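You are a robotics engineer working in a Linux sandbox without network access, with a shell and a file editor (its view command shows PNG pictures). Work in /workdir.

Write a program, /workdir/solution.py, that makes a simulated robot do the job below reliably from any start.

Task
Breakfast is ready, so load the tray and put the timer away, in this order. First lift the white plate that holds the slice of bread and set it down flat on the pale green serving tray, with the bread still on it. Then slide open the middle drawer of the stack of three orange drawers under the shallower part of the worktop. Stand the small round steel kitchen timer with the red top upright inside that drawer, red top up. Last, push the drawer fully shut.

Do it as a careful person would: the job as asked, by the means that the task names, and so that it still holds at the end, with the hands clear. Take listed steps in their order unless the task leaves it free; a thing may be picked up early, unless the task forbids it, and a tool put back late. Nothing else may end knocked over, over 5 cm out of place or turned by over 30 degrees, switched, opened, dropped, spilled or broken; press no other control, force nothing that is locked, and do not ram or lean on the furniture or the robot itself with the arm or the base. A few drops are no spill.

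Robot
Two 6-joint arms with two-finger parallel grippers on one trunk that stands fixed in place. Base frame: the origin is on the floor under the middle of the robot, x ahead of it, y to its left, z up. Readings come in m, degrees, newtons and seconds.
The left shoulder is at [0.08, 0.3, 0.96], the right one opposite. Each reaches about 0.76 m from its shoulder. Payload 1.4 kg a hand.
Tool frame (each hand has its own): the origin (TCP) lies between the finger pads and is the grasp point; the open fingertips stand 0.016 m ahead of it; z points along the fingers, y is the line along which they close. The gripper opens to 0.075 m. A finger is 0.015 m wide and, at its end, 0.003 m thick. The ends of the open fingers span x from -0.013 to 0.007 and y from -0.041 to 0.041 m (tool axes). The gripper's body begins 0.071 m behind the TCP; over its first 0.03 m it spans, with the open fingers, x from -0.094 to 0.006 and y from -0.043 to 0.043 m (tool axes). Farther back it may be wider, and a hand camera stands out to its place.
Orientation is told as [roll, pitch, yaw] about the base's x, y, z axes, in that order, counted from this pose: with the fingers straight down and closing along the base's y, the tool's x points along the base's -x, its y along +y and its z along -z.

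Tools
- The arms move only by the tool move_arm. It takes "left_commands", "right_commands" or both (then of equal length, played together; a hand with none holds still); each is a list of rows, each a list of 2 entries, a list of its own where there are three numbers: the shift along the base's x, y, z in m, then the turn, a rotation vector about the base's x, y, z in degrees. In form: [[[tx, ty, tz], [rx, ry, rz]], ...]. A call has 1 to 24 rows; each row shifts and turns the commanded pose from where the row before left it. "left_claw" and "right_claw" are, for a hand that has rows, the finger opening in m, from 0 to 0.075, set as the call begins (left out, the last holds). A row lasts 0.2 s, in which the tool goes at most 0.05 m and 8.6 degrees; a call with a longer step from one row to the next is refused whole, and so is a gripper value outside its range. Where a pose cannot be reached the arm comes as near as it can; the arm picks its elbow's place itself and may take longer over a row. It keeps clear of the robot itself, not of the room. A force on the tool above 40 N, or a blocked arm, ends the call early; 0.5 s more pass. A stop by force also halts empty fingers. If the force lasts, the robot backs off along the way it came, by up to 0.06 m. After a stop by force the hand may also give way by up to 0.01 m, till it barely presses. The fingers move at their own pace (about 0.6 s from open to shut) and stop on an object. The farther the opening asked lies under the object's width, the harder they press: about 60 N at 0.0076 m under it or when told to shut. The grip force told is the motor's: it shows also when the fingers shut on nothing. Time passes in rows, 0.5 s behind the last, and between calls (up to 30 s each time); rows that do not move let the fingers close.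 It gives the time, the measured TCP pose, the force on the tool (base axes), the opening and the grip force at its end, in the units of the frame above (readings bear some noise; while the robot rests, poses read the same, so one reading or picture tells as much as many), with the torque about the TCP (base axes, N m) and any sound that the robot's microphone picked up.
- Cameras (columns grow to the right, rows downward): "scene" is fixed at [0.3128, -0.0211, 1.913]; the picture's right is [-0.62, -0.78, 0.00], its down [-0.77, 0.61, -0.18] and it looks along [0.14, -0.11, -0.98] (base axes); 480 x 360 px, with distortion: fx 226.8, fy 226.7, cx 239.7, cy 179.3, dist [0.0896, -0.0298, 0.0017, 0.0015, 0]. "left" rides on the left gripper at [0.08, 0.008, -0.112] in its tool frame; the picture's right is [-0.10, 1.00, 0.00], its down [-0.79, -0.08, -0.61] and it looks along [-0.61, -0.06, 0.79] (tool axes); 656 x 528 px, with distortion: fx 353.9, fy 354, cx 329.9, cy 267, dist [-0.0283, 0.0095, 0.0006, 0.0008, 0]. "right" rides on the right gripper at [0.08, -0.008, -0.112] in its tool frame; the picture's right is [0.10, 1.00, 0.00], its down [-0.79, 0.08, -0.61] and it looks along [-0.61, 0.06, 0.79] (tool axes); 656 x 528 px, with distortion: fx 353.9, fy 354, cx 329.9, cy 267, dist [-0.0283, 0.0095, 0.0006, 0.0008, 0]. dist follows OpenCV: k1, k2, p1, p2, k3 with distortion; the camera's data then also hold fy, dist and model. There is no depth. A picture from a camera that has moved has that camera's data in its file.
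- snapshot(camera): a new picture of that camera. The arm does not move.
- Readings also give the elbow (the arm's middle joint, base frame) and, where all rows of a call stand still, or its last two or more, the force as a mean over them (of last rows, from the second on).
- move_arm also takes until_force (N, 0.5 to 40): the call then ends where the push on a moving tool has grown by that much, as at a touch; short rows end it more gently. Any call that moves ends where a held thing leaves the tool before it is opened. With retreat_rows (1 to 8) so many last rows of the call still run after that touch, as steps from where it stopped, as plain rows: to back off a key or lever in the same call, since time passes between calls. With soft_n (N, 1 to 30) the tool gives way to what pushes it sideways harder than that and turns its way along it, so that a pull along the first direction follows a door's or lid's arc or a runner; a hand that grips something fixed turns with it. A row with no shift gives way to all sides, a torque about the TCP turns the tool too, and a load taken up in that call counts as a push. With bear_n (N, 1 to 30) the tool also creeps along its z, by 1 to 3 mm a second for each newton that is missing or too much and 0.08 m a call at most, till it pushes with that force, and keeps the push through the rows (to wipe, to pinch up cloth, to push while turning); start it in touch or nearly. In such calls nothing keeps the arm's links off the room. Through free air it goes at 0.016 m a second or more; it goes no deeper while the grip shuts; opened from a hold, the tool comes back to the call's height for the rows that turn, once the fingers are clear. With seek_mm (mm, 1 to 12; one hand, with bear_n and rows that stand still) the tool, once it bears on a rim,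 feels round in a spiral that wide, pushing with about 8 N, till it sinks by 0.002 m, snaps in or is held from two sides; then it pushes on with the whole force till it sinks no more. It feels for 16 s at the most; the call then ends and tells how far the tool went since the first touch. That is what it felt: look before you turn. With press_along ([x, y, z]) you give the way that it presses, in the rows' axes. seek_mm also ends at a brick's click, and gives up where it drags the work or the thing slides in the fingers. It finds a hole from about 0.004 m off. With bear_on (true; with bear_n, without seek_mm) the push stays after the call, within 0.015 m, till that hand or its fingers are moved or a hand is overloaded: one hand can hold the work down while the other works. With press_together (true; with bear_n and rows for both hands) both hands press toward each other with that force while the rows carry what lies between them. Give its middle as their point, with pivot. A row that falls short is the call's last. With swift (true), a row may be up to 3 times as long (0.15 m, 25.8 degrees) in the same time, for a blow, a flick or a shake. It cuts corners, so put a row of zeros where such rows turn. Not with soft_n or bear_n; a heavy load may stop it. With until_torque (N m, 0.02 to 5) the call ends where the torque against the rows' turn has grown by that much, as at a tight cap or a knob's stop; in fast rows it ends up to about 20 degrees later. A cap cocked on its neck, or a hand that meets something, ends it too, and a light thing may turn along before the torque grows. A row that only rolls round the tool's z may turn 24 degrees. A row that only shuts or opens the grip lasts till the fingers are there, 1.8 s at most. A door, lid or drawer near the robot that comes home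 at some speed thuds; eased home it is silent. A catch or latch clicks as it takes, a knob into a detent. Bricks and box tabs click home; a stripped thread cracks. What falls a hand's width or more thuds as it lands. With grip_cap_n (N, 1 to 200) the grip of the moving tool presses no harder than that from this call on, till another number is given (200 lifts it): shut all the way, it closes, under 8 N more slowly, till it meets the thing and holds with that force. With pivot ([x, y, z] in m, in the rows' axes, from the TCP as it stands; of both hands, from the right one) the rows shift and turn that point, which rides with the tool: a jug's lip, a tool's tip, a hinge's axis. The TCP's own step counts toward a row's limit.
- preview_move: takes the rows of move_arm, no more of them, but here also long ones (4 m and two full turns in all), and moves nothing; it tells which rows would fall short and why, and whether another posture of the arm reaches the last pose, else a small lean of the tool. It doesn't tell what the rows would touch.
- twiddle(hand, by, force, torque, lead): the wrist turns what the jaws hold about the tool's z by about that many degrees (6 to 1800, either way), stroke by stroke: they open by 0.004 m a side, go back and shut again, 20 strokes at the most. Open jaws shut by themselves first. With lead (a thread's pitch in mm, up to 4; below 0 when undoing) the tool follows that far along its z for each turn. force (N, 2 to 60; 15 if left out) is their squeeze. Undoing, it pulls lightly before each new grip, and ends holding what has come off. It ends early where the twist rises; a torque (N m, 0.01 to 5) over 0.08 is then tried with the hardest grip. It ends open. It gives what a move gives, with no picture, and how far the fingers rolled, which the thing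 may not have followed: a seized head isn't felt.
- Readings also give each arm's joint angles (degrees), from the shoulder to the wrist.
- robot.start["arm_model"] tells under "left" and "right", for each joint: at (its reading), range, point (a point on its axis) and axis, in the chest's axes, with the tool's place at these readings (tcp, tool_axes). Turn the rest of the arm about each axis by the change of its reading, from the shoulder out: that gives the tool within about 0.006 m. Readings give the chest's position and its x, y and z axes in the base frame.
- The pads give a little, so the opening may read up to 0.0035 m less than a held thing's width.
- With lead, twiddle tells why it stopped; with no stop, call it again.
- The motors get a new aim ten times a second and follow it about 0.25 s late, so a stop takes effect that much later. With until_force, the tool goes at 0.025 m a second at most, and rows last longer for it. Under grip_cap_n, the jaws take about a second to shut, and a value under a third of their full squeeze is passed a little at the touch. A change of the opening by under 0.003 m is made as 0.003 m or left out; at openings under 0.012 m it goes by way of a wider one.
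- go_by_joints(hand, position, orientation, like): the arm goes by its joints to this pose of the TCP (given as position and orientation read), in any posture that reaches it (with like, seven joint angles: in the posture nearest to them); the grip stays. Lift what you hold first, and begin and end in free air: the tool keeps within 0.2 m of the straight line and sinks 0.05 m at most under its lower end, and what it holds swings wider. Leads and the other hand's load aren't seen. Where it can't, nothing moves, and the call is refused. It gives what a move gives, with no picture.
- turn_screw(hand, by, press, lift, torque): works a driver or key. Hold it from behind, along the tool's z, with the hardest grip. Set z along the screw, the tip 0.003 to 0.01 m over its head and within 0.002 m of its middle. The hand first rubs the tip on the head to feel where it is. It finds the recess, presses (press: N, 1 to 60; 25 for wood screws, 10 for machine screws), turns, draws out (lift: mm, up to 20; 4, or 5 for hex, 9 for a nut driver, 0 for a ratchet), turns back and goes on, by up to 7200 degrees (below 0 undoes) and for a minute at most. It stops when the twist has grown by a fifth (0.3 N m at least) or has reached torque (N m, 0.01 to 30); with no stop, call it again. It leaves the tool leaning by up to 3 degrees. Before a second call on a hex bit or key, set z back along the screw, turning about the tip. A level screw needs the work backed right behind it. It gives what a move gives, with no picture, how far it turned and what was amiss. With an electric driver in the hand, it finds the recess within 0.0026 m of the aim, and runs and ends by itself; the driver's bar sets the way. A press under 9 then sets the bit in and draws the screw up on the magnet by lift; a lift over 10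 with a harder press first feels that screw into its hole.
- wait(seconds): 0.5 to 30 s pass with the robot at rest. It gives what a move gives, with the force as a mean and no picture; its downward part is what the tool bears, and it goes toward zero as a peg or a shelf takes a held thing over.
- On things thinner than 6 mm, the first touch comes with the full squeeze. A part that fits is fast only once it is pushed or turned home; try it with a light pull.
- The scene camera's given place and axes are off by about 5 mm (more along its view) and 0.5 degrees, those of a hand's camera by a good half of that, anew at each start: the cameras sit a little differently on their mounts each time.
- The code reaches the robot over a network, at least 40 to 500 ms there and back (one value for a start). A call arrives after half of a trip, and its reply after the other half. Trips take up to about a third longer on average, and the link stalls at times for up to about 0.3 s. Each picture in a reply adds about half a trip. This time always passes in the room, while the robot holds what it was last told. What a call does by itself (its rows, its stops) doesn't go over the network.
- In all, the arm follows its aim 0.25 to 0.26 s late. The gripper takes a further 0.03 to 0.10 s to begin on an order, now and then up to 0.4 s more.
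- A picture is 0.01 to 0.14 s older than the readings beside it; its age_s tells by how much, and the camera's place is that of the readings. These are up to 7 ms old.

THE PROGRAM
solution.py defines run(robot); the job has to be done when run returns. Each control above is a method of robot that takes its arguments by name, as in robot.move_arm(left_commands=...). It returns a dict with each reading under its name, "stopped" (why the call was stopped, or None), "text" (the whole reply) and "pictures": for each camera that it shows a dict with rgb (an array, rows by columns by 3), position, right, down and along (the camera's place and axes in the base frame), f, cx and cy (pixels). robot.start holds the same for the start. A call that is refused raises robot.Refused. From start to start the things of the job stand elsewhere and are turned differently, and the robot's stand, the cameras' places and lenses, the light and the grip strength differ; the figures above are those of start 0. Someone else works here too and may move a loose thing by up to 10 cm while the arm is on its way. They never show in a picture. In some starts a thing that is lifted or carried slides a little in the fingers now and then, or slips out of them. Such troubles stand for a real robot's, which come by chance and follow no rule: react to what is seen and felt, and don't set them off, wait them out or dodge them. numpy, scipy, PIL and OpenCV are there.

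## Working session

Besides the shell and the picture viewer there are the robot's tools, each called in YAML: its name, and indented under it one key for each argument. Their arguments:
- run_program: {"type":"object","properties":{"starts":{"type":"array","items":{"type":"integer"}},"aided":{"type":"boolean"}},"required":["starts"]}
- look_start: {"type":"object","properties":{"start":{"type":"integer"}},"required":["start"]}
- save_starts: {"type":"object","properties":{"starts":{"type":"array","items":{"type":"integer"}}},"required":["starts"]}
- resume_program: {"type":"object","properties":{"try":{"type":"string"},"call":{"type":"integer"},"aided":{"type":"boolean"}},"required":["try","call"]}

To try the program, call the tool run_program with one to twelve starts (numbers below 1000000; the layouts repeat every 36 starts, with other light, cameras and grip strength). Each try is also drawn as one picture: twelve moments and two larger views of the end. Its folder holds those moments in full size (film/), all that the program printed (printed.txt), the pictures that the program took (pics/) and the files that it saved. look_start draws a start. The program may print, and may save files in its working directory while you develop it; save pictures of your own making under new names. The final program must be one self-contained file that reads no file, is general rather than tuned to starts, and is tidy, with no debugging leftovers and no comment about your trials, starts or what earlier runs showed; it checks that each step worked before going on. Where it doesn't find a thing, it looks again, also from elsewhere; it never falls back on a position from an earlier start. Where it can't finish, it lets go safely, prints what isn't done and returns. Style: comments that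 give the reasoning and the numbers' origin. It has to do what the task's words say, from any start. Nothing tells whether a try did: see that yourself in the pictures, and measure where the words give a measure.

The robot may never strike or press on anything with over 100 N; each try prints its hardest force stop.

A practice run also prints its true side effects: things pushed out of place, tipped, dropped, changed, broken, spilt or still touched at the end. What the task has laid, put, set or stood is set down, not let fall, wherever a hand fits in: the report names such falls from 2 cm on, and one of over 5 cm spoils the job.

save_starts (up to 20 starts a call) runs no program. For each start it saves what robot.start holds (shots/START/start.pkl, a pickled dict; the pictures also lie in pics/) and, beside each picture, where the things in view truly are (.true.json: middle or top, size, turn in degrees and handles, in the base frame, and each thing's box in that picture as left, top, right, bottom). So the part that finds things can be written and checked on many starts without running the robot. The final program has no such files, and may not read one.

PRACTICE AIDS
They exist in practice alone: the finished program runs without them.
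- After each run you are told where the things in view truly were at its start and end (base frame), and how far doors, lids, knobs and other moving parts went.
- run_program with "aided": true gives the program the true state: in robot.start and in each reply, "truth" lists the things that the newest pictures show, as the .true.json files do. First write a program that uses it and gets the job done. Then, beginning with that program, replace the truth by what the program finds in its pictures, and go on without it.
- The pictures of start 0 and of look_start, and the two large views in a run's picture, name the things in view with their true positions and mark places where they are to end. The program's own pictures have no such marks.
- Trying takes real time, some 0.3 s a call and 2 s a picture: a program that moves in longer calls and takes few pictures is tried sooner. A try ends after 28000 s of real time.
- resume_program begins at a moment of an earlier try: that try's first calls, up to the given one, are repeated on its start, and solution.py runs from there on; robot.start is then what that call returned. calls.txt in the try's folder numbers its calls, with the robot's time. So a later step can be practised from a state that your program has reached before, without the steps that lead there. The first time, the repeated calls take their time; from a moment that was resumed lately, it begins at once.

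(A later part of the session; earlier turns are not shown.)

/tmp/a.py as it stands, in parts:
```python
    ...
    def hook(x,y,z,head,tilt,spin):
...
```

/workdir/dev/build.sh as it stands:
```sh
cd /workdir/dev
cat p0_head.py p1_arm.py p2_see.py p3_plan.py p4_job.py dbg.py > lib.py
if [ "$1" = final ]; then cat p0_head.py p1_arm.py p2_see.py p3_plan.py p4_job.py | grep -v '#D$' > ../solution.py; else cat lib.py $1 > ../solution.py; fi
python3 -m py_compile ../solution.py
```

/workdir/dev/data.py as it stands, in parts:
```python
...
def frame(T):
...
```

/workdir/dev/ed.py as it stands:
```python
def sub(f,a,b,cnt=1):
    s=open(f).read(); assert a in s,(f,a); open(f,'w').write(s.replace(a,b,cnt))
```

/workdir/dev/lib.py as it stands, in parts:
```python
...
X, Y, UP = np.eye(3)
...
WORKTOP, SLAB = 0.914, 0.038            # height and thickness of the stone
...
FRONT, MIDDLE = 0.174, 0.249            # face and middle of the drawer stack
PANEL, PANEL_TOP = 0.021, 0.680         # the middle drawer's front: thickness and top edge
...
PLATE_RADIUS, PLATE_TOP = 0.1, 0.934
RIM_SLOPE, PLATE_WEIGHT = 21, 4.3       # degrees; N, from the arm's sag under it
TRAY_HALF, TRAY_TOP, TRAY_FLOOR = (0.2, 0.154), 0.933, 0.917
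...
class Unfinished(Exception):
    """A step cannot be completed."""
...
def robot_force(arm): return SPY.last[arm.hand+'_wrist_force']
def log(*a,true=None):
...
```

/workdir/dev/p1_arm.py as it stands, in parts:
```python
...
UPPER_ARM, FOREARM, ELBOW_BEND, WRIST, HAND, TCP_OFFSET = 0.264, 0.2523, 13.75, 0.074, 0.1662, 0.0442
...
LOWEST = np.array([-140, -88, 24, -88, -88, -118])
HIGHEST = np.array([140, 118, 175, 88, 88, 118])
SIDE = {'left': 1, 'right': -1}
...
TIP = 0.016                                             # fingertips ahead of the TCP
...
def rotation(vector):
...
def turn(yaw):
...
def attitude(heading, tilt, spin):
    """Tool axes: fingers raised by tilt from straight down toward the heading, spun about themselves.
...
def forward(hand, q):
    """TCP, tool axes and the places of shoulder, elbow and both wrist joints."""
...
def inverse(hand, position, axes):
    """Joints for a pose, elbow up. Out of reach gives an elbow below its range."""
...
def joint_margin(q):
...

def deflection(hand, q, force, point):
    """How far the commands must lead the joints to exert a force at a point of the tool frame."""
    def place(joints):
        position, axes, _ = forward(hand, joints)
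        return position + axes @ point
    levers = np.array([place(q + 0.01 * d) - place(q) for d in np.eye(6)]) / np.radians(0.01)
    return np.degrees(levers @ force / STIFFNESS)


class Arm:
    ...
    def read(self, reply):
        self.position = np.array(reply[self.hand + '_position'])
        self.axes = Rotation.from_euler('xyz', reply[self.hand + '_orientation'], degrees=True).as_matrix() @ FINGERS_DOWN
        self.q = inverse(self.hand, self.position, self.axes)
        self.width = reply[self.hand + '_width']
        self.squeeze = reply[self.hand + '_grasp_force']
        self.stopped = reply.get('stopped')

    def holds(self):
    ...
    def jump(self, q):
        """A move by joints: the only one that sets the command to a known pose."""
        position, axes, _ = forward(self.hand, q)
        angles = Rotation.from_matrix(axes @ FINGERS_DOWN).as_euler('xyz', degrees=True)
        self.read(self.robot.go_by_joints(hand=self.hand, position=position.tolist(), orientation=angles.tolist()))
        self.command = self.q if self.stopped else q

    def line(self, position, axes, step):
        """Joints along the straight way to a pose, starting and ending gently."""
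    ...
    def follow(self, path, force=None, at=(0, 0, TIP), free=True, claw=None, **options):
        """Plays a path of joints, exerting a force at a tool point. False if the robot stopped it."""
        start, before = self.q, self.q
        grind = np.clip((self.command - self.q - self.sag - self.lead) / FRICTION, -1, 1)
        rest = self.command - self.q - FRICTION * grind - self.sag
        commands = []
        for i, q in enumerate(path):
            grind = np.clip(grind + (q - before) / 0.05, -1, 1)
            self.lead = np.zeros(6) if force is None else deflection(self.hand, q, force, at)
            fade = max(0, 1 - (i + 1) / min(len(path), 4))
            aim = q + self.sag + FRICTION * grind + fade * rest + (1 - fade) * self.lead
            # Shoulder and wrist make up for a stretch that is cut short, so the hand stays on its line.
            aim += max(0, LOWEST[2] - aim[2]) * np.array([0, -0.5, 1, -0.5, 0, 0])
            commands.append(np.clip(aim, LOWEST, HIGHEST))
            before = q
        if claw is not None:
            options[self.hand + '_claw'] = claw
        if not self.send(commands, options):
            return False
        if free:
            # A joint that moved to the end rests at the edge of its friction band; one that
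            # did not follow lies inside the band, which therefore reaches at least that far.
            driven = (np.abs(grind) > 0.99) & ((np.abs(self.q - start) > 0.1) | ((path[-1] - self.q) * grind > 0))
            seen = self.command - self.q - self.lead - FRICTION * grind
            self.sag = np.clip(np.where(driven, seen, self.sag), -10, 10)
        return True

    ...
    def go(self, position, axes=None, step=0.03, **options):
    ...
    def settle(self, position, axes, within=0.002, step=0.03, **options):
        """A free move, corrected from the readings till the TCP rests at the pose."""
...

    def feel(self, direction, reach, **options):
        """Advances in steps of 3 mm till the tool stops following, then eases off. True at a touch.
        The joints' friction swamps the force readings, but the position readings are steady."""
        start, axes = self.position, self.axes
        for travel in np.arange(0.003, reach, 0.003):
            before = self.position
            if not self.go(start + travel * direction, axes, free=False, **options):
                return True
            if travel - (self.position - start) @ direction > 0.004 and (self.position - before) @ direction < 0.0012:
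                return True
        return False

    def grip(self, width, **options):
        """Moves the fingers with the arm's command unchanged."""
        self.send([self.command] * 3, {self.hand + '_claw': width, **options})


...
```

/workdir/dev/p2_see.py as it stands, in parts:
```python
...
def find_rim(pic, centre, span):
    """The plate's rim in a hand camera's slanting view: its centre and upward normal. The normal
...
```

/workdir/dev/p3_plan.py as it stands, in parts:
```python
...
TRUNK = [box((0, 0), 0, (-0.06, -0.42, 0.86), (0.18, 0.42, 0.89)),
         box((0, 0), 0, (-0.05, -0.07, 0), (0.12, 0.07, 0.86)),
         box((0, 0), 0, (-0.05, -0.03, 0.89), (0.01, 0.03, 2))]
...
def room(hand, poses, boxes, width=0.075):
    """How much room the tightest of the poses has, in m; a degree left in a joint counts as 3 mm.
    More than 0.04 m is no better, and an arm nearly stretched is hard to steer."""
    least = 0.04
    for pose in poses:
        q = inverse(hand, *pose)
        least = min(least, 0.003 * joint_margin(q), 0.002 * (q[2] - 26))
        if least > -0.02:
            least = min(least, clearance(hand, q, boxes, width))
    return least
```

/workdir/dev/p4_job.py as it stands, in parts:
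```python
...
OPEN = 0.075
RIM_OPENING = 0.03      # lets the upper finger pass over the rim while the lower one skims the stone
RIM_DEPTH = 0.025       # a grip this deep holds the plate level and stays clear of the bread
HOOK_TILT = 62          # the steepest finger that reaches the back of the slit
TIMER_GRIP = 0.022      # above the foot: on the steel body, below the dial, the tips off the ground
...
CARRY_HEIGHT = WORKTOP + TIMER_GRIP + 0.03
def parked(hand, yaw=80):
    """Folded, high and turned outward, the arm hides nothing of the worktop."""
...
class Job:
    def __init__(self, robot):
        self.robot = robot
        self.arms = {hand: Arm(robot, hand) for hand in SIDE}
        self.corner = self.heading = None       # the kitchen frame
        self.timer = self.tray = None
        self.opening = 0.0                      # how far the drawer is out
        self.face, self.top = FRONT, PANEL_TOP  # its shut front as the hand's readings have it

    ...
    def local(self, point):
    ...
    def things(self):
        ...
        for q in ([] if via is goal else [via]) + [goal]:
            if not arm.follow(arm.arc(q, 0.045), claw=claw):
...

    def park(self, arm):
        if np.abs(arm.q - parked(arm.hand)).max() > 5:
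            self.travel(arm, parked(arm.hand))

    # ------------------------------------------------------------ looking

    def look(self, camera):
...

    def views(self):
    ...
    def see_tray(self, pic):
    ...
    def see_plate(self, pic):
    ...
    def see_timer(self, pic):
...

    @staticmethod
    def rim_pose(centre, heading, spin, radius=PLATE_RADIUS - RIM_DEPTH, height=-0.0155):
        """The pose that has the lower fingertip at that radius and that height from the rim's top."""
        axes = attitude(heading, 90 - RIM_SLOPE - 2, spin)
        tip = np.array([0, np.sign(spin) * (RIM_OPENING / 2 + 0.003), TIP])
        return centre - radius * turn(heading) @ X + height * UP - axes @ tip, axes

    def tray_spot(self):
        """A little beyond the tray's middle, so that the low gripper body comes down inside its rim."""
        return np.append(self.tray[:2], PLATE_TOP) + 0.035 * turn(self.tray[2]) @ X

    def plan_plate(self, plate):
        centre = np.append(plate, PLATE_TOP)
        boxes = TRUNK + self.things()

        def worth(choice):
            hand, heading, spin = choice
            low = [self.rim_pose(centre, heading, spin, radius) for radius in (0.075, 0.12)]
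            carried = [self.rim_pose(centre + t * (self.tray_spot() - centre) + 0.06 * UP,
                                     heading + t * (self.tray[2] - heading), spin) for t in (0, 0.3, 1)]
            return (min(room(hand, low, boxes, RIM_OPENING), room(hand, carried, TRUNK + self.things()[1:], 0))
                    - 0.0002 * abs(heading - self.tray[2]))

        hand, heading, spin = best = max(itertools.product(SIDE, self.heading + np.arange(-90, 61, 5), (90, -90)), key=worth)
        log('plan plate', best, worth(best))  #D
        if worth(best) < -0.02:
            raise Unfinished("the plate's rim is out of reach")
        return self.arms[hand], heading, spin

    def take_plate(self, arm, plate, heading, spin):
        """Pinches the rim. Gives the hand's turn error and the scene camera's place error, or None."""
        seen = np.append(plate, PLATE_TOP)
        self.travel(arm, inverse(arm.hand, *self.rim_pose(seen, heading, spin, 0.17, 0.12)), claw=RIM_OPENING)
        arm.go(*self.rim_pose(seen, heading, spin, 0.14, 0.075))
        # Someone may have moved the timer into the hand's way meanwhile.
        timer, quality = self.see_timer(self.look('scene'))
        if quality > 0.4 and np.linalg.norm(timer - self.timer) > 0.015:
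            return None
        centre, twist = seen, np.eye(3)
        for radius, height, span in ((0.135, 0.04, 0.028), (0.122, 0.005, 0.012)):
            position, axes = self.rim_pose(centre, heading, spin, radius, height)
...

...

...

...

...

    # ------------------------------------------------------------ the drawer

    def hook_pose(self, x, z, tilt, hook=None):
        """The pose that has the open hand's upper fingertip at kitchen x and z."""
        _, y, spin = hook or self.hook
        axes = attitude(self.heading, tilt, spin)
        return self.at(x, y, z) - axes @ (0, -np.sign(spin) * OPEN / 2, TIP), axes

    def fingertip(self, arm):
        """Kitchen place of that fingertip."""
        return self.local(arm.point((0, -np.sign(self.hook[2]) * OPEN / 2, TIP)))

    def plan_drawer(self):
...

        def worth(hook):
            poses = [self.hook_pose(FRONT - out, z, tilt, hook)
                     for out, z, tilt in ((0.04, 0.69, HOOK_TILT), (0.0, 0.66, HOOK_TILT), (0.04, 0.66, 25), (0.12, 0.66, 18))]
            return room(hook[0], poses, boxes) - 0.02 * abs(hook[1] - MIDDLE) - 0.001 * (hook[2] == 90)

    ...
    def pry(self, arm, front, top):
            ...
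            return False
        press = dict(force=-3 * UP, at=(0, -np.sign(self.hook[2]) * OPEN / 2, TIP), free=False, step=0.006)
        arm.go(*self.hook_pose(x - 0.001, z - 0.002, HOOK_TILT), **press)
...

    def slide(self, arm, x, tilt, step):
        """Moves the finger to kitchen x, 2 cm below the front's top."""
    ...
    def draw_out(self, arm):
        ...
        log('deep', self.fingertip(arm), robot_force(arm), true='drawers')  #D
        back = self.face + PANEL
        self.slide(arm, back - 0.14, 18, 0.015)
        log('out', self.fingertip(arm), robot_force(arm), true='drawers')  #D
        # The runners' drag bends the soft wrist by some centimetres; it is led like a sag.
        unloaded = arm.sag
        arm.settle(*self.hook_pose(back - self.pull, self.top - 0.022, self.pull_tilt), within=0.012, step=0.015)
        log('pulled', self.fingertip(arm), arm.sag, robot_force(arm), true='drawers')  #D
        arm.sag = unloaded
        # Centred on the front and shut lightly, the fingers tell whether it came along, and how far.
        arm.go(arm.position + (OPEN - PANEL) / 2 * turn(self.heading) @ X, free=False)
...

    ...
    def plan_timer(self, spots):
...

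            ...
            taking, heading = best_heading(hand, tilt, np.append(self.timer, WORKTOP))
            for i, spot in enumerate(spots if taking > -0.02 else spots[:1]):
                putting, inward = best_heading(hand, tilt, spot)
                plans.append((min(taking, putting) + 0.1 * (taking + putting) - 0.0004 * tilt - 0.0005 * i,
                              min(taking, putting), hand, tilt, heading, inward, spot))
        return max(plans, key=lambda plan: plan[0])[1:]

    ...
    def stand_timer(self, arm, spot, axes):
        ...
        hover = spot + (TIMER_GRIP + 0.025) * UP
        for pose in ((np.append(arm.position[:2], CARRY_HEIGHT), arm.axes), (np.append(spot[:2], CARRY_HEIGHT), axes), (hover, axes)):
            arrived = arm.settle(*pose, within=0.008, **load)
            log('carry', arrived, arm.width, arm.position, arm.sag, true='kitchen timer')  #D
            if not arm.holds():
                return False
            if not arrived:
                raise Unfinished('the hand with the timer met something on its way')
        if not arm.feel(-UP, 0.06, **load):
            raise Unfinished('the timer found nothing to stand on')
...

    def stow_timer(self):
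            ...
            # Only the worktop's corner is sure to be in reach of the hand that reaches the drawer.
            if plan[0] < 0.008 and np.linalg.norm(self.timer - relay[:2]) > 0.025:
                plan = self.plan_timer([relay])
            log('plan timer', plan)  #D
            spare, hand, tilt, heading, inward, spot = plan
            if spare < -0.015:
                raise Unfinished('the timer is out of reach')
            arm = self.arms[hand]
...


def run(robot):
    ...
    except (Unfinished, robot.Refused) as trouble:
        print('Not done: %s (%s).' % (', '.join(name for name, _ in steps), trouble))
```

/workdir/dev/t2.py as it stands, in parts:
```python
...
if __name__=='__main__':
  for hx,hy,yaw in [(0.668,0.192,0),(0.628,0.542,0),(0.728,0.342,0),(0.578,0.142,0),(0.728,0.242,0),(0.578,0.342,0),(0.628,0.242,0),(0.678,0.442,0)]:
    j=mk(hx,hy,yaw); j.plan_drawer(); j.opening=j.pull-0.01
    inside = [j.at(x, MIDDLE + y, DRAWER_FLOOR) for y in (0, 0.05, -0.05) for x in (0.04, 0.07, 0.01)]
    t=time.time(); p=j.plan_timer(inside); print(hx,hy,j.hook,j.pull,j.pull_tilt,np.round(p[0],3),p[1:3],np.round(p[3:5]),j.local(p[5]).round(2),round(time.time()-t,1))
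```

```bash
cd /workdir/runs; sed -n '/plan timer/,$p' 027_start1039/log.txt | cut -c1-170 | head -24; awk '$1>=178 && $1<=184' 027_start1039/trace.txt | cut -c1-170
```

```text
[166] plan timer (9.480724033871012e-06, 'left', 50, -33.46552641809372, -50.967622533491934, array([0.5998, 0.2436, 0.452 ])) 
[166] travel left [-33.  36.  53.  41.  -0.   0.] direct 
[172] cap [ 0.6031 -0.0618  0.9736] [ 0.5392 -0.0152  1.    ] 67.7518 | [0.595, -0.06, 0.931] tilt 0
[176] cap [ 0.6017 -0.0627  0.974 ] [ 0.5592 -0.0322  0.9864] 60.2346 | [0.595, -0.06, 0.931] tilt 0
[178] cap [ 0.607  -0.0684  0.9747] [ 0.5767 -0.0469  0.9659] 53.816 | [0.595, -0.06, 0.931] tilt 0
[179] round [ 0.403  -0.8716 -0.3319] 26.7355 | [0.595, -0.06, 0.931] tilt 0
[180] grip 0.059 [ 0.6083 -0.0699  0.9371] | [0.595, -0.06, 0.931] tilt 0
[181] STOP stopped in row 4 (left hand): the held thing left the tool; the commanded pose is now the measured one 
[181] carry False 0.0 [ 0.6065 -0.069   0.9832] [ 0.1451 -0.1257  0.9083 -0.848  -0.2328  0.2842] | [0.581, -0.05, 0.931] tilt 0
[183] travel left [ 80. -25. 125.  45.   0.   0.] direct 
[186] locate timer [ 0.5842 -0.0454] 0.73 
[186] plan timer (0.015483203238532974, 'left', 50, -33.384506672461164, -20.70385243867947, array([0.6298, 0.2431, 0.452 ])) 
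[186] travel left [-33.  29.  64.  37.   0.  -0.] direct 
[191] cap [ 0.5842 -0.0525  0.9736] [ 0.5202 -0.002   0.9966] 76.8293 | [0.578, -0.048, 0.931] tilt 0
[193] cap [ 0.5832 -0.0516  0.9729] [ 0.5403 -0.0225  0.9841] 70.1387 | [0.578, -0.048, 0.931] tilt 0
[195] cap [ 0.591  -0.0552  0.9746] [ 0.5568 -0.0352  0.9634] 65.4684 | [0.578, -0.048, 0.931] tilt 0
[196] round [ 0.581   2.7662 -0.8715] 48.5291 | [0.578, -0.048, 0.931] tilt 0
[197] grip 0.0592 [ 0.5922 -0.0529  0.9384] | [0.579, -0.046, 0.931] tilt 0
[200] carry True 0.0592 [ 0.5929 -0.0509  0.9717] [ 0.1239 -0.9497  0.4349 -1.1567 -0.2616 -0.0829] | [0.58, -0.044, 0.963] tilt 0
[201] carry True 0.0592 [0.6284 0.2441 0.9649] [-0.0873 -0.5375 -0.5802 -0.4333  0.1537 -0.1232] | [0.614, 0.247, 0.959] tilt 1
[204] carry True 0.0592 [0.6303 0.244  0.4998] [-0.0552  0.1523 -0.6595 -0.178   0.0473  0.0462] | [0.617, 0.247, 0.495] tilt 1
[214] floor [0.636  0.2435 0.4753] | [0.623, 0.248, 0.47] tilt 1
[216] let go [0.6358 0.2427 0.4736] | [0.624, 0.248, 0.47] tilt 0
[218] cap [0.6284 0.2501 0.5077] | [0.624, 0.248, 0.47] tilt 0
179 move_arm left 7 t 316.6 p [0.6074, -0.0693, 0.9384] q [34.1, 64.4, 0.0, 27.2, 38.5, 90.5, 0.6] F [-7.1, 5.0, -0.4] w 0.075
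180 move_arm left 3 t 318.0 p [0.6083, -0.0699, 0.9371] q [34.1, 63.9, 0.0, 28.9, 37.0, 90.6, 0.6] F [6.1, -2.8, 2.6] w 0.059
181 move_arm left 4 t 319.8 p [0.6065, -0.069, 0.9832] q [34.2, 64.0, 0.0, 19.4, 43.5, 90.7, 0.6] F [-0.6, -0.4, -0.3] w 0.0
182 move_arm left 6 t 321.6 p [0.5811, -0.0523, 1.0001] q [34.2, 47.6, 0.0, 46.5, 32.9, 90.7, 0.6] F [9.0, -6.0, 3.6] w 0.0
183 move_arm left 4 t 323.0 p [0.5766, -0.0487, 1.0488] q [34.2, 52.8, 0.0, 25.4, 48.9, 90.7, 0.5] F [5.4, -3.3, 1.5] w 0.0
184 move_arm left 24 t 328.5 p [0.3559, 0.568, 1.0631] q [-42.2, 1.3, 0.0, 91.4, 46.0, 89.8, -0.4] F [5.6, 3.3, 4.7] w 0.0
```

```bash
cd /workdir/dev; python3 - <<'E'
from ed import sub
f='p1_arm.py'
sub(f,"""        self.width = reply[""","""        self.inverted = reply[self.hand + '_joint angles'][3] < ELBOW_BEND
        self.force = np.array(reply[self.hand + '_wrist_force'])
        self.width = reply[""")
sub(f,"""        self.read(self.robot.go_by_joints(hand=self.hand, position=position.tolist(), orientation=angles.tolist()))
""","""        # The robot counts mirrored for the two arms, and has a seventh, fixed joint.
        side = SIDE[self.hand]
        like = np.array([-side * q[0], q[1], 0, q[2], q[3], 90 + side * q[4], -side * q[5]])
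        self.read(self.robot.go_by_joints(hand=self.hand, position=position.tolist(), orientation=angles.tolist(),
                                          like=like.tolist()))
""")
sub(f,"""        start, before = self.q, self.q
""","""        if self.inverted:
            self.jump(within_range(self.q))
        start, before = self.q, self.q
""")
sub(f,"""            # Shoulder and wrist make up for a stretch that is cut short, so the hand stays on its line.
            aim += max(0, LOWEST[2] - aim[2]) * np.array([0, -0.5, 1, -0.5, 0, 0])
            commands.append(np.clip(aim, LOWEST, HIGHEST))
""","""            commands.append(within_range(aim))
""")
sub(f,"""def deflection(""","""def within_range(q):
    \"\"\"Shoulder and wrist make up for a stretch that is cut short, so the hand stays on its line.\"\"\"
    return np.clip(q + max(0, LOWEST[2] - q[2]) * np.array([0, -0.5, 1, -0.5, 0, 0]), LOWEST, HIGHEST)


def deflection(""")
s=open(f).read(); a=s.index("    def feel("); b=s.index("    def grip(")
s=s[:a]+'''    def feel(self, direction, reach, **options):
        """Advances in steps of 3 mm till the tool stops following. True at a touch. The joints'
        friction swamps small forces, so only a jump of 8 N counts besides the steady position readings."""
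        start, axes = self.position, self.axes
        pushes = []
        for travel in np.arange(0.003, reach, 0.003):
            before = self.position
            if not self.go(start + travel * direction, axes, free=False, **options):
                return True
            lag, advance = travel - (self.position - start) @ direction, (self.position - before) @ direction
            pushes.append(-self.force @ direction)
            if lag > 0.004 and advance < 0.0012 or len(pushes) > 2 and pushes[-1] > max(pushes[:-1]) + 8:
                return True
        return False

'''+s[b:]
open(f,'w').write(s)

f='p3_plan.py'
sub(f,"""        least = min(least, 0.003 * joint_margin(q), 0.002 * (q[2] - 26))
""","""        short = np.linalg.norm(forward(hand, q)[0] - pose[0])
        least = min(least, 0.003 * joint_margin(within_range(q) if q[2] < LOWEST[2] else q), 0.002 * (q[2] - 26) - short)
""")

f='p4_job.py'
s=open(f).read(); a=s.index("    @staticmethod\n    def rim_pose"); b=s.index("    # ------------------------------------------------------------ the drawer")
s=s[:a]+'''    @staticmethod
    def rim_pose(centre, heading, spin, radius=PLATE_RADIUS - RIM_DEPTH, height=-0.0155, aside=0.0):
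        """The pose that has the lower fingertip at that radius, that height from the rim's top and
        that far toward the camera's side."""
        axes = attitude(heading, 90 - RIM_SLOPE - 2, spin)
        tip = np.array([-aside, np.sign(spin) * (RIM_OPENING / 2 + 0.003), TIP])
        return centre - radius * turn(heading) @ X + height * UP - axes @ tip, axes

    def tray_spot(self):
        """A little beyond the tray's middle, so that the low gripper body comes down inside its rim."""
        return np.append(self.tray[:2], PLATE_TOP) + 0.035 * turn(self.tray[2]) @ X

    def plan_plate(self, plate):
        centre = np.append(plate, PLATE_TOP)
        boxes = TRUNK + self.things()

        def worth(choice):
            hand, heading, spin = choice
            low = [self.rim_pose(centre, heading, spin, *place) for place in ((0.075,), (0.12,), RIM_VIEWS[-1])]
            carried = [self.rim_pose(centre + t * (self.tray_spot() - centre) + 0.06 * UP,
                                     heading + t * (self.tray[2] - heading), spin) for t in (0, 0.3, 1)]
            return (min(room(hand, low, boxes, RIM_OPENING), room(hand, carried, TRUNK + self.things()[1:], 0))
                    - 0.0002 * abs(heading - self.tray[2]))

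        hand, heading, spin = best = max(itertools.product(SIDE, self.heading + np.arange(-90, 61, 5), (90, -90)), key=worth)
        log('plan plate', best, worth(best))  #D
        if worth(best) < -0.02:
            raise Unfinished("the plate's rim is out of reach")
        return self.arms[hand], heading, spin

    def take_plate(self, arm, plate, heading, spin):
        """Pinches the rim. Gives the hand's turn error and the scene camera's place error, or None."""
        seen = np.append(plate, PLATE_TOP)
        self.travel(arm, inverse(arm.hand, *self.rim_pose(seen, heading, spin, 0.17, 0.12)), claw=RIM_OPENING)
        centre, twist = seen, np.eye(3)
        # The readings were seen up to 33 mm off, mostly in height.
        for view, span in zip(RIM_VIEWS, (0.036, 0.012)):
            position, axes = self.rim_pose(centre, heading, spin, *view)
            arm.go(position, twist @ axes)
            found, normal, quality = find_rim(self.look(arm.hand), arm.position + twist @ (centre - arm.position), span)
            log('rim', found, normal, round(quality, 2), true='side plate')  #D
            if quality < 0.35 or self.disturbed(plate):
                return None
            # The plate lies level, so a tilt in the picture is the error of the hand's reading.
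            twist = rotation(np.degrees(np.cross(UP, normal)))
            centre = arm.position + twist.T @ (found - arm.position)
            log('   centre', centre)  #D
        position, axes = self.rim_pose(centre, heading, spin, 0.118, 0.005)
        arm.go(position, twist @ axes)
        arm.settle(self.rim_pose(centre, heading, spin, 0.118)[0], twist @ axes, step=0.01)
        position, axes = self.rim_pose(centre, heading, spin)
        arm.go(position, twist @ axes, step=0.01, free=False)
        log('in', (arm.position - position) * 1000, true='side plate')  #D
        arm.grip(0.0)
        log('grip', arm.width, arm.position, true='side plate')  #D
        # The rim reads 4 mm thick well inside the pads, and about 1 mm when only its edge is caught.
        if not 0.0034 < arm.width < 0.01:
            arm.grip(RIM_OPENING)
            return None
        return axes.T @ twist @ axes, centre - seen

    def disturbed(self, plate):
        """Whether the plate or the timer beside it is now plainly somewhere else."""
        pic = self.look('scene')
        sightings = (*self.see_plate(pic), plate, 0.55), (*self.see_timer(pic), self.timer, 0.4)
        log('   scene', sightings)  #D
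        return any(quality > enough and np.linalg.norm(now - before) > 0.02 for now, quality, before, enough in sightings)

    def deliver_plate(self, arm, heading, spin, twist, error):
        reach = PLATE_RADIUS - RIM_DEPTH + TIP * np.cos(np.radians(RIM_SLOPE))

        def pose(centre, heading, lift, dip=0):
            """The pose that holds the plate that far above the worktop, its far side dipped."""
            axes = attitude(heading, 90 - RIM_SLOPE - dip, spin) @ twist
            return centre - reach * turn(heading) @ X + (lift - 0.004) * UP, axes

        unloaded = arm.sag
        start = arm.position + reach * turn(heading) @ X
        start[2] = PLATE_TOP + error[2]
        load = dict(force=PLATE_WEIGHT * UP, at=attitude(0, 90 - RIM_SLOPE, spin).T @ (reach * X), step=0.012)
        self.taken = arm.position, arm.axes, load
        # The arm first takes up the weight, which needs a lead of some 4 cm. Then 35 mm up clears
        # the tray's 19 mm rim.
        arm.go(*pose(start, heading, 0.006), free=False, **load)
        held = self.carry(arm, pose(start, heading, 0.035), load)
        log('lifted', arm.width, arm.position, arm.sag, true='side plate')  #D
        spot = None
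        for _ in range(4):
            # The tray is looked at before and after the way there, as it may be moved meanwhile.
            tray, quality = self.see_tray(self.look('scene'))
            log('   tray', tray, round(quality, 2))  #D
            moved = quality > 0.4 and np.linalg.norm(tray[:2] - self.tray[:2]) > 0.025
            if not held or spot is not None and not moved:
                break
            self.tray = tray if moved else self.tray
            spot = self.tray_spot() + error
            held = self.carry(arm, pose(spot, self.tray[2], 0.035), load)
            log('over', arm.width, arm.position, true='side plate')  #D
        floor = TRAY_FLOOR - WORKTOP
        if held:
            arm.go(*pose(spot, self.tray[2], floor + 0.004, 1.5), free=False, **load)
            log('low', arm.width, arm.position, true='side plate')  #D
        # Without the lead for its weight the arm hands the plate over to the tray.
        arm.sag = unloaded
        if arm.holds():
            arm.go(*pose(spot, self.tray[2], floor - 0.002, 1.5), step=0.002, free=False)
            log('down', arm.width, arm.position, true='side plate')  #D
            arm.grip(0.014)
            log('open', arm.width, arm.position, true='side plate')  #D

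'''+s[b:]
s=s.replace('''    # ------------------------------------------------------------ looking
''','''    def carry(self, arm, pose, load):
        """Moves the loaded hand to a pose. False if the thing slipped out of it."""
        for _ in range(3):
            arrived = arm.settle(*pose, within=0.006, **load)
            if arrived or not arm.holds():
                return arm.holds()
        raise Unfinished('the loaded hand met something on its way')

    def back_off(self, arm):
        """Over the worktop, draws the fingers back along themselves and lifts the hand; then parks it."""
        if arm.position[2] > WORKTOP - 0.05:
            arm.go(arm.position - 0.04 * arm.axes[:, 2], step=0.012, free=False)
            arm.go(arm.position + max(0, WORKTOP + 0.14 - arm.position[2]) * UP)
        self.park(arm)

    def give_up(self):
        """Puts what a hand still holds back where it was taken, and clears the hands."""
        for arm in self.arms.values():
            if arm.holds():
                position, axes, load = self.taken
                for point in (np.append(arm.position[:2], position[2] + 0.035), position + 0.035 * UP, position):
                    arm.go(point, axes, free=False, **load)
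                arm.go(position - 0.004 * UP, axes, step=0.002, free=False)
                arm.grip(min(OPEN, arm.width + 0.012))
            if self.tray is not None and not self.is_parked(arm):
                self.back_off(arm)

    # ------------------------------------------------------------ looking
''')
s=s.replace('''    def park(self, arm):
        if np.abs(arm.q - parked(arm.hand)).max() > 5:
''','''    @staticmethod
    def is_parked(arm):
        return np.abs(arm.q - parked(arm.hand)).max() < 5

    def park(self, arm):
        if not self.is_parked(arm):
''').replace("if np.abs(arm.q - parked(arm.hand)).max() > 5:","if not self.is_parked(arm):")
s=s.replace("HOOK_TILT = 62 ","""# Radius, height and side step of the two looks at the rim; the step brings all of it into view.
RIM_VIEWS = (0.14, 0.065, 0.04), (0.125, 0.025, 0.035)
DRAWER_DRAG = 4.5       # N, from how far it bends the wrist: 9 mm a newton at the fingertip
HOOK_TILT = 62 """)
s=s.replace("""        self.opening = 0.0                      # how""","""        self.taken = None                       # pose and load of the last grip
        self.opening = 0.0                      # how""")
open(f,'w').write(s)
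sub(f,"""        back = self.face + PANEL
        self.slide(arm, back - 0.14, 18, 0.015)
        log('out', self.fingertip(arm), robot_force(arm), true='drawers')  #D
        # The runners' drag bends the soft wrist by some centimetres; it is led like a sag.
        unloaded = arm.sag
        arm.settle(*self.hook_pose(back - self.pull, self.top - 0.022, self.pull_tilt), within=0.012, step=0.015)
        log('pulled', self.fingertip(arm), arm.sag, robot_force(arm), true='drawers')  #D
        arm.sag = unloaded
""","""        # The runners' drag would bend the wrist and lift the finger out. So the commands lead by
        # that drag, which is corrected from the lag, and press down a little.
        drag = DRAWER_DRAG
        for out, tilt in ((0.14, 15), (self.pull - 0.04, self.pull_tilt), (self.pull, self.pull_tilt)):
            x = self.face + PANEL - out
            arm.go(*self.hook_pose(x, self.top - 0.025, tilt), force=turn(self.heading) @ (-drag, 0, -1.5),
                   at=self.hook_tip(), free=False, step=0.015)
            log('out', self.fingertip(arm), x, drag, robot_force(arm), true='drawers')  #D
            drag = np.clip(drag + (self.fingertip(arm)[0] - x) / 0.009, 0, 12)
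""")
sub(f,"""        return self.local(arm.point((0, -np.sign(self.hook[2]) * OPEN / 2, TIP)))""","""        return self.local(arm.point(self.hook_tip()))""")
sub(f,"""    def hook_pose(self, x, z, tilt, hook=None):
        \"\"\"The pose that has the open hand's upper fingertip at kitchen x and z.\"\"\"
        _, y, spin = hook or self.hook
        axes = attitude(self.heading, tilt, spin)
        return self.at(x, y, z) - axes @ (0, -np.sign(spin) * OPEN / 2, TIP), axes
""","""    def hook_tip(self):
        \"\"\"The open hand's upper fingertip, in the tool frame.\"\"\"
        return np.array([0, -np.sign(self.hook[2]) * OPEN / 2, TIP])

    def hook_pose(self, x, z, tilt):
        \"\"\"The pose that has that fingertip at kitchen x and z.\"\"\"
        _, y, spin = self.hook
        axes = attitude(self.heading, tilt, spin)
        return self.at(x, y, z) - axes @ self.hook_tip(), axes
""")
sub(f,"""            poses = [self.hook_pose(FRONT - out, z, tilt, hook)
""","""            self.hook = hook
            poses = [self.hook_pose(FRONT - out, z, tilt)
""")
sub(f,"(0.12, 0.66, 18))","(0.12, 0.655, 15))")
sub(f,"at=(0, -np.sign(self.hook[2]) * OPEN / 2, TIP), free","at=self.hook_tip(), free")
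sub(f,"""        for pose in ((np.append(arm.position[:2], CARRY_HEIGHT), arm.axes), (np.append(spot[:2], CARRY_HEIGHT), axes), (hover, axes)):
            arrived = arm.settle(*pose, within=0.008, **load)
            log('carry', arrived, arm.width, arm.position, arm.sag, true='kitchen timer')  #D
            if not arm.holds():
                return False
            if not arrived:
                raise Unfinished('the hand with the timer met something on its way')
""","""        self.taken = arm.position, arm.axes, load
        lifted = arm.position + 0.03 * UP
        for pose in ((lifted, arm.axes), (np.append(spot[:2], lifted[2]), axes), (hover, axes)):
            if not self.carry(arm, pose, load):
                return False
            log('carry', arm.width, arm.position, arm.sag, true='kitchen timer')  #D
""")
sub(f,"""            for i, spot in enumerate(spots if taking > -0.02 else spots[:1]):""","""            for i, spot in enumerate(spots if taking > -0.05 else spots[:1]):""")
sub(f,"""                              min(taking, putting), hand,""","""                              taking, putting, hand,""")
sub(f,"if plan[0] < 0.008 and","if min(plan[:2]) < 0.005 and")
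sub(f,"""            spare, hand, tilt, heading, inward, spot = plan
            if spare < -0.015:
""","""            taking, putting, hand, tilt, heading, inward, spot = plan
            # The pads are long enough for a grip that falls 2 cm short of the lifted pose.
            if taking < -0.045 or putting < -0.01:
""")
sub(f,"""        print('Not done: %s (%s).' % (', '.join(name for name, _ in steps), trouble))
""","""        print('Not done: %s (%s).' % (', '.join(name for name, _ in steps), trouble))
        try:
            job.give_up()
        except (Unfinished, robot.Refused) as trouble:
            print('The hands could not be cleared (%s).' % trouble)
""")
sub('t2.py',"np.round(p[0],3),p[1:3],np.round(p[3:5]),j.local(p[5])","np.round(p[:2],3),p[2:4],np.round(p[4:6]),j.local(p[6])")
sub('t2.py',"t=time.time();","t=time.time(); j.arms={h:h for h in SIDE}; pp=j.plan_plate(j.at(0.198,-0.153,0)[:2]); print(pp,end=' ');")
sub('t2.py',"(0.678,0.442,0)]","(0.678,0.442,0),(0.685,-0.202,-45)]")
E
bash build.sh; python3 t2.py
```

```text
('right', 20, 90) 0.668 0.192 ('left', 0.24900000000000003, -90) 0.37 0 [0.04  0.038] ('left', 50) [-41. -27.] [0.07 0.25 0.45] 3.1
('right', 20, 90) 0.628 0.542 ('left', 0.24900000000000003, 90) 0.37 10 [0.04 0.04] ('left', 26) [-8. 31.] [0.01 0.25 0.45] 3.5
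('right', 20, 90) 0.728 0.342 ('left', 0.24900000000000003, -90) 0.37 20 [0.04  0.035] ('left', 42) [-26.  35.] [0.04 0.25 0.45] 3.7
('right', 20, 90) 0.578 0.142 ('left', 0.24900000000000003, -90) 0.31 -10 [0.033 0.037] ('left', 42) [-50. -51.] [0.07 0.25 0.45] 4.1
('right', 20, 90) 0.728 0.242 ('left', 0.24900000000000003, -90) 0.37 20 [0.017 0.02 ] ('left', 50) [-34. -51.] [0.04 0.25 0.45] 2.7
('right', 20, 90) 0.578 0.342 ('left', 0.32900000000000007, 90) 0.31 0 [0.04  0.036] ('left', 26) [-34.  51.] [0.04 0.25 0.45] 5.0
('right', 20, 90) 0.628 0.242 ('left', 0.24900000000000003, -90) 0.35 0 [0.04 0.04] ('left', 38) [-40.  -7.] [0.07 0.25 0.45] 4.4
('right', 20, 90) 0.678 0.442 ('left', 0.24900000000000003, -90) 0.35 -10 [0.04 0.04] ('left', 26) [-18.  16.] [0.04 0.25 0.45] 3.4
('right', -30, 90) 0.685 -0.202 ('right', 0.169, 90) 0.37 20 [0.04 0.03] ('right', 26) [-4. -9.] [0.01 0.2  0.45] 2.2
```

```bash
cd /workdir/dev; python3 - <<'E'
from ed import sub
f='p4_job.py'
sub(f,"""    def plan_plate(self, plate):""","""    def tray_heading(self, heading):
        \"\"\"Toward the tray's length, as far as that goes without turning the bread much.\"\"\"
        return heading + np.clip(self.tray[2] - heading, -18, 18)

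    def plan_plate(self, plate):""")
sub(f,"heading + t * (self.tray[2] - heading), spin)","heading + t * (self.tray_heading(heading) - heading), spin)")
sub(f,"pose(spot, self.tray[2], ","pose(spot, self.tray_heading(heading), ",9)
E
bash build.sh; cat > sm.sh <<'E'
# sm.sh run pattern
for d in /workdir/runs/$1_*; do echo "== $(basename $d)"; grep -E "$2" $d/log.txt | cut -c1-${3:-140}; done
E
```

```text
(no output)
```

run_program:
  starts: [1009,1032,1010,1013,1021,1043]
  aided: true

```text
start 1009: the program ran to its end; ended at 74 s after 35 calls; force stops 0; side effects: none; picture: runs/028_start1009/film.png
truly, at the start (base frame, m): side plate middle [0.65, 0.14, 0.924], turned -90.0 degrees; serving tray top [0.689, -0.156, 0.917], turned -178.0 degrees; linen drawer middle [0.813, 0.542, 0.535], slid to 0.0 (shut 0.0, open 0.4); dial middle [0.495, 0.24, 0.962], turned to 0.0 degrees (shut 0.0, open 355.0); serving tray middle [0.689, -0.156, 0.923], turned -179.0 degrees; tea drawer middle [0.657, -0.49, 0.767], slid to 0.0 (shut 0.0, open 0.4); slice of bread middle [0.649, 0.14, 0.927]; saucer middle [0.57, -0.65, 0.924], turned -90.0 degrees; tea bag middle [0.57, -0.65, 0.924], turned -90.0 degrees; tea bag middle [0.57, -0.65, 0.932], turned -65.0 degrees; utensil drawer middle [0.657, 0.017, 0.767], slid to 0.0 (shut 0.0, open 0.4)
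truly, at the end (base frame, m): side plate middle [0.653, 0.145, 0.924], turned -88.0 degrees; serving tray top [0.689, -0.156, 0.917], turned -178.0 degrees; linen drawer middle [0.813, 0.542, 0.535], slid to 0.0 (shut 0.0, open 0.4); kitchen timer middle [0.495, 0.24, 0.931], turned -90.0 degrees
truly, parts that move: linen drawer slides from 0 (shut) to 400 (open) mm: 0 at the start, 0 to 0 on the way, 0 at the end; dial turns from 0 (shut) to 355 (open) degrees: 0 at the start, 0 to 0 on the way, 0 at the end; tea drawer slides from 0 (shut) to 400 (open) mm: 0 at the start, 0 to 0 on the way, 0 at the end; utensil drawer slides from 0 (shut) to 400 (open) mm: 0 at the start, 0 to 0 on the way, 0 at the end; kettle switch turns from 0 (shut) to 14 (open) degrees: 0 at the start, 0 to 0 on the way, 0 at the end
Not done: plate on the tray, drawer open, timer in the drawer, drawer shut (the loaded hand met something on its way).

start 1032: the program ran to its end; ended at 65 s after 33 calls; force stops 0; side effects: none; picture: runs/028_start1032/film.png
truly, at the start (base frame, m): side plate middle [0.7, -0.01, 0.924], turned -90.0 degrees; serving tray top [0.717, -0.342, 0.917], turned -170.0 degrees; linen drawer middle [0.863, 0.392, 0.535], slid to 0.0 (shut 0.0, open 0.4); kitchen timer middle [0.545, 0.09, 0.931], turned -90.0 degrees; dial middle [0.545, 0.09, 0.962], turned to 0.0 degrees (shut 0.0, open 355.0); serving tray middle [0.717, -0.342, 0.923], turned -172.0 degrees; utensil drawer middle [0.707, -0.133, 0.767], slid to 0.0 (shut 0.0, open 0.4); slice of bread middle [0.699, -0.01, 0.927]
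truly, at the end (base frame, m): side plate middle [0.705, -0.008, 0.924], turned -89.0 degrees; serving tray top [0.717, -0.342, 0.917], turned -170.0 degrees; linen drawer middle [0.863, 0.392, 0.535], slid to 0.0 (shut 0.0, open 0.4); kitchen timer middle [0.545, 0.09, 0.931], turned -90.0 degrees
truly, parts that move: linen drawer slides from 0 (shut) to 400 (open) mm: 0 at the start, 0 to 0 on the way, 0 at the end; dial turns from 0 (shut) to 355 (open) degrees: 0 at the start, 0 to 0 on the way, 0 at the end; utensil drawer slides from 0 (shut) to 400 (open) mm: 0 at the start, 0 to 0 on the way, 0 at the end; tea drawer slides from 0 (shut) to 400 (open) mm: 0 at the start, 0 to 0 on the way, 0 at the end; kettle switch turns from 0 (shut) to 14 (open) degrees: 0 at the start, 0 to 0 on the way, 0 at the end
Not done: plate on the tray, drawer open, timer in the drawer, drawer shut (the loaded hand met something on its way).

start 1010: the program ran to its end; ended at 359 s after 189 calls; force stops 0; side effects: none; picture: runs/028_start1010/film.png
truly, at the start (base frame, m): side plate middle [0.75, -0.06, 0.924], turned -90.0 degrees; serving tray top [0.775, -0.344, 0.917], turned -1.0 degrees; linen drawer middle [0.913, 0.342, 0.535], slid to 0.0 (shut 0.0, open 0.4); kitchen timer middle [0.595, 0.04, 0.931], turned -90.0 degrees; dial middle [0.595, 0.04, 0.962], turned to 0.0 degrees (shut 0.0, open 355.0); serving tray middle [0.775, -0.344, 0.923], turned -2.0 degrees; utensil drawer middle [0.757, -0.183, 0.767], slid to 0.0 (shut 0.0, open 0.4); slice of bread middle [0.749, -0.06, 0.927]
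truly, at the end (base frame, m): side plate middle [0.809, -0.342, 0.927], turned -111.0 degrees; serving tray top [0.775, -0.344, 0.917], turned -1.0 degrees; linen drawer middle [0.539, 0.342, 0.535], slid to 0.3739 (shut 0.0, open 0.4); kitchen timer middle [0.579, 0.346, 0.47], turned -58.0 degrees
truly, parts that move: linen drawer slides from 0 (shut) to 400 (open) mm: 0 at the start, 0 to 373.9 on the way, 373.9 at the end; dial turns from 0 (shut) to 355 (open) degrees: 0 at the start, 0 to 0.4 on the way, 0.4 at the end; utensil drawer slides from 0 (shut) to 400 (open) mm: 0 at the start, 0 to 0 on the way, 0 at the end; kettle switch turns from 0 (shut) to 14 (open) degrees: 0 at the start, 0 to 0 on the way, 0 at the end; tea drawer slides from 0 (shut) to 400 (open) mm: 0 at the start, 0 to 0 on the way, 0 at the end; kettle lid turns from 0 (shut) to 82 (open) degrees: -0 at the start, -0 to -0 on the way, -0 at the end; kitchen scale tare button slides from 0 (shut) to 2 (open) mm: -0 at the start, -0 to -0 on the way, -0 at the end; disposal switch turns from -7 (shut) to 7 (open) degrees: -7 at the start, -7 to -7 on the way, -7 at the end
Not done: timer in the drawer, drawer shut (the timer did not get into the drawer).

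start 1013: the program ran to its end; ended at 472 s after 235 calls; force stops 6, the hardest at 49 N; side effects: none; picture: runs/028_start1013/film.png
truly, at the start (base frame, m): side plate middle [0.75, -0.06, 0.924], turned -90.0 degrees; serving tray top [0.75, -0.387, 0.917], turned 8.0 degrees; linen drawer middle [0.913, 0.342, 0.535], slid to 0.0 (shut 0.0, open 0.4); kitchen timer middle [0.595, 0.04, 0.931], turned -90.0 degrees; dial middle [0.595, 0.04, 0.962], turned to 0.0 degrees (shut 0.0, open 355.0); serving tray middle [0.75, -0.387, 0.923], turned 7.0 degrees; utensil drawer middle [0.757, -0.183, 0.767], slid to 0.0 (shut 0.0, open 0.4); slice of bread middle [0.749, -0.06, 0.927]
truly, at the end (base frame, m): side plate middle [0.785, -0.388, 0.927], turned -107.0 degrees; serving tray top [0.75, -0.387, 0.917], turned 8.0 degrees; linen drawer middle [0.534, 0.342, 0.535], slid to 0.3782 (shut 0.0, open 0.4); kitchen timer middle [0.595, 0.04, 0.931], turned -90.0 degrees; inside of the linen drawer top [0.582, 0.342, 0.449], turned -90.0 degrees
truly, parts that move: linen drawer slides from 0 (shut) to 400 (open) mm: 0 at the start, 0 to 378.2 on the way, 378.2 at the end; dial turns from 0 (shut) to 355 (open) degrees: 0 at the start, 0 to 0 on the way, 0 at the end; utensil drawer slides from 0 (shut) to 400 (open) mm: 0 at the start, 0 to 0 on the way, 0 at the end; kettle switch turns from 0 (shut) to 14 (open) degrees: 0 at the start, 0 to 0 on the way, 0 at the end; kitchen scale tare button slides from 0 (shut) to 2 (open) mm: -0 at the start, -0 to -0 on the way, -0 at the end; disposal switch turns from -7 (shut) to 7 (open) degrees: -7 at the start, -7 to -7 on the way, -7 at the end; cutlery drawer slides from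 0 (shut) to 400 (open) mm: 0 at the start, 0 to 0 on the way, -0 at the end
Not done: timer in the drawer, drawer shut (the timer did not get into the drawer).

start 1021: the program ran to its end; ended at 385 s after 184 calls; force stops 0; side effects: none; picture: runs/028_start1021/film.png
truly, at the start (base frame, m): side plate middle [0.7, -0.21, 0.924], turned -90.0 degrees; serving tray top [0.711, -0.534, 0.917], turned 13.0 degrees; linen drawer middle [0.863, 0.192, 0.535], slid to 0.0 (shut 0.0, open 0.4); kitchen timer middle [0.545, -0.11, 0.931], turned -90.0 degrees; dial middle [0.545, -0.11, 0.962], turned to 0.0 degrees (shut 0.0, open 355.0); slice of bread middle [0.699, -0.21, 0.927]; utensil drawer middle [0.707, -0.333, 0.767], slid to 0.0 (shut 0.0, open 0.4); serving tray middle [0.711, -0.534, 0.923], turned 12.0 degrees
truly, at the end (base frame, m): side plate middle [0.746, -0.524, 0.927], turned -97.0 degrees; serving tray top [0.711, -0.534, 0.917], turned 13.0 degrees; linen drawer middle [0.863, 0.192, 0.535], slid to 0.0 (shut 0.0, open 0.4); kitchen timer middle [0.903, 0.193, 0.47], turned -91.0 degrees
truly, parts that move: linen drawer slides from 0 (shut) to 400 (open) mm: 0 at the start, 0 to 366.1 on the way, 0 at the end; dial turns from 0 (shut) to 355 (open) degrees: 0 at the start, 0 to 0.1 on the way, 0.1 at the end; utensil drawer slides from 0 (shut) to 400 (open) mm: 0 at the start, 0 to 0 on the way, 0 at the end; kettle switch turns from 0 (shut) to 14 (open) degrees: 0 at the start, 0 to 0 on the way, 0 at the end; kitchen scale tare button slides from 0 (shut) to 2 (open) mm: -0 at the start, -0 to -0 on the way, -0 at the end; kettle lid turns from 0 (shut) to 82 (open) degrees: -0 at the start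, -0 to -0 on the way, -0 at the end; cutlery drawer slides from 0 (shut) to 400 (open) mm: 0 at the start, 0 to 0 on the way, -0 at the end

start 1043: the program ran to its end; ended at 350 s after 174 calls; force stops 1, the hardest at 40 N; side effects: none; picture: runs/028_start1043/film.png
truly, at the start (base frame, m): side plate middle [0.65, -0.06, 0.924], turned -90.0 degrees; serving tray top [0.687, -0.409, 0.917], turned 1.0 degrees; linen drawer middle [0.813, 0.342, 0.535], slid to 0.0 (shut 0.0, open 0.4); kitchen timer middle [0.495, 0.04, 0.931], turned -90.0 degrees; dial middle [0.495, 0.04, 0.962], turned to 0.0 degrees (shut 0.0, open 355.0); utensil drawer middle [0.657, -0.183, 0.767], slid to 0.0 (shut 0.0, open 0.4); serving tray middle [0.687, -0.409, 0.923], turned 0.0 degrees; slice of bread middle [0.649, -0.06, 0.927]; disposal switch middle [0.63, 0.633, 0.77], turned to -7.0 degrees (shut -7.0, open 7.0); cutlery drawer middle [0.816, 0.342, 0.767], slid to 0.0 (shut 0.0, open 0.4)
truly, at the end (base frame, m): side plate middle [0.737, -0.409, 0.927], turned -109.0 degrees; serving tray top [0.687, -0.409, 0.917], turned 1.0 degrees; linen drawer middle [0.459, 0.342, 0.535], slid to 0.3537 (shut 0.0, open 0.4); kitchen timer middle [0.503, 0.314, 0.47], turned -9.0 degrees
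truly, parts that move: linen drawer slides from 0 (shut) to 400 (open) mm: 0 at the start, 0 to 353.7 on the way, 353.7 at the end; dial turns from 0 (shut) to 355 (open) degrees: 0 at the start, 0 to 31.4 on the way, 30.6 at the end; utensil drawer slides from 0 (shut) to 400 (open) mm: 0 at the start, 0 to 0 on the way, 0 at the end; disposal switch turns from -7 (shut) to 7 (open) degrees: -7 at the start, -7 to -7 on the way, -7 at the end; cutlery drawer slides from 0 (shut) to 400 (open) mm: 0 at the start, 0 to 0 on the way, -0 at the end; kettle switch turns from 0 (shut) to 14 (open) degrees: 0 at the start, 0 to 0 on the way, 0 at the end; tea drawer slides from 0 (shut) to 400 (open) mm: 0 at the start, 0 to 0 on the way, 0 at the end; kitchen scale tare button slides from 0 (shut) to 2 (open) mm: -0 at the start, -0 to -0 on the way, -0 at the end
Not done: timer in the drawer, drawer shut (the timer did not get into the drawer).
```

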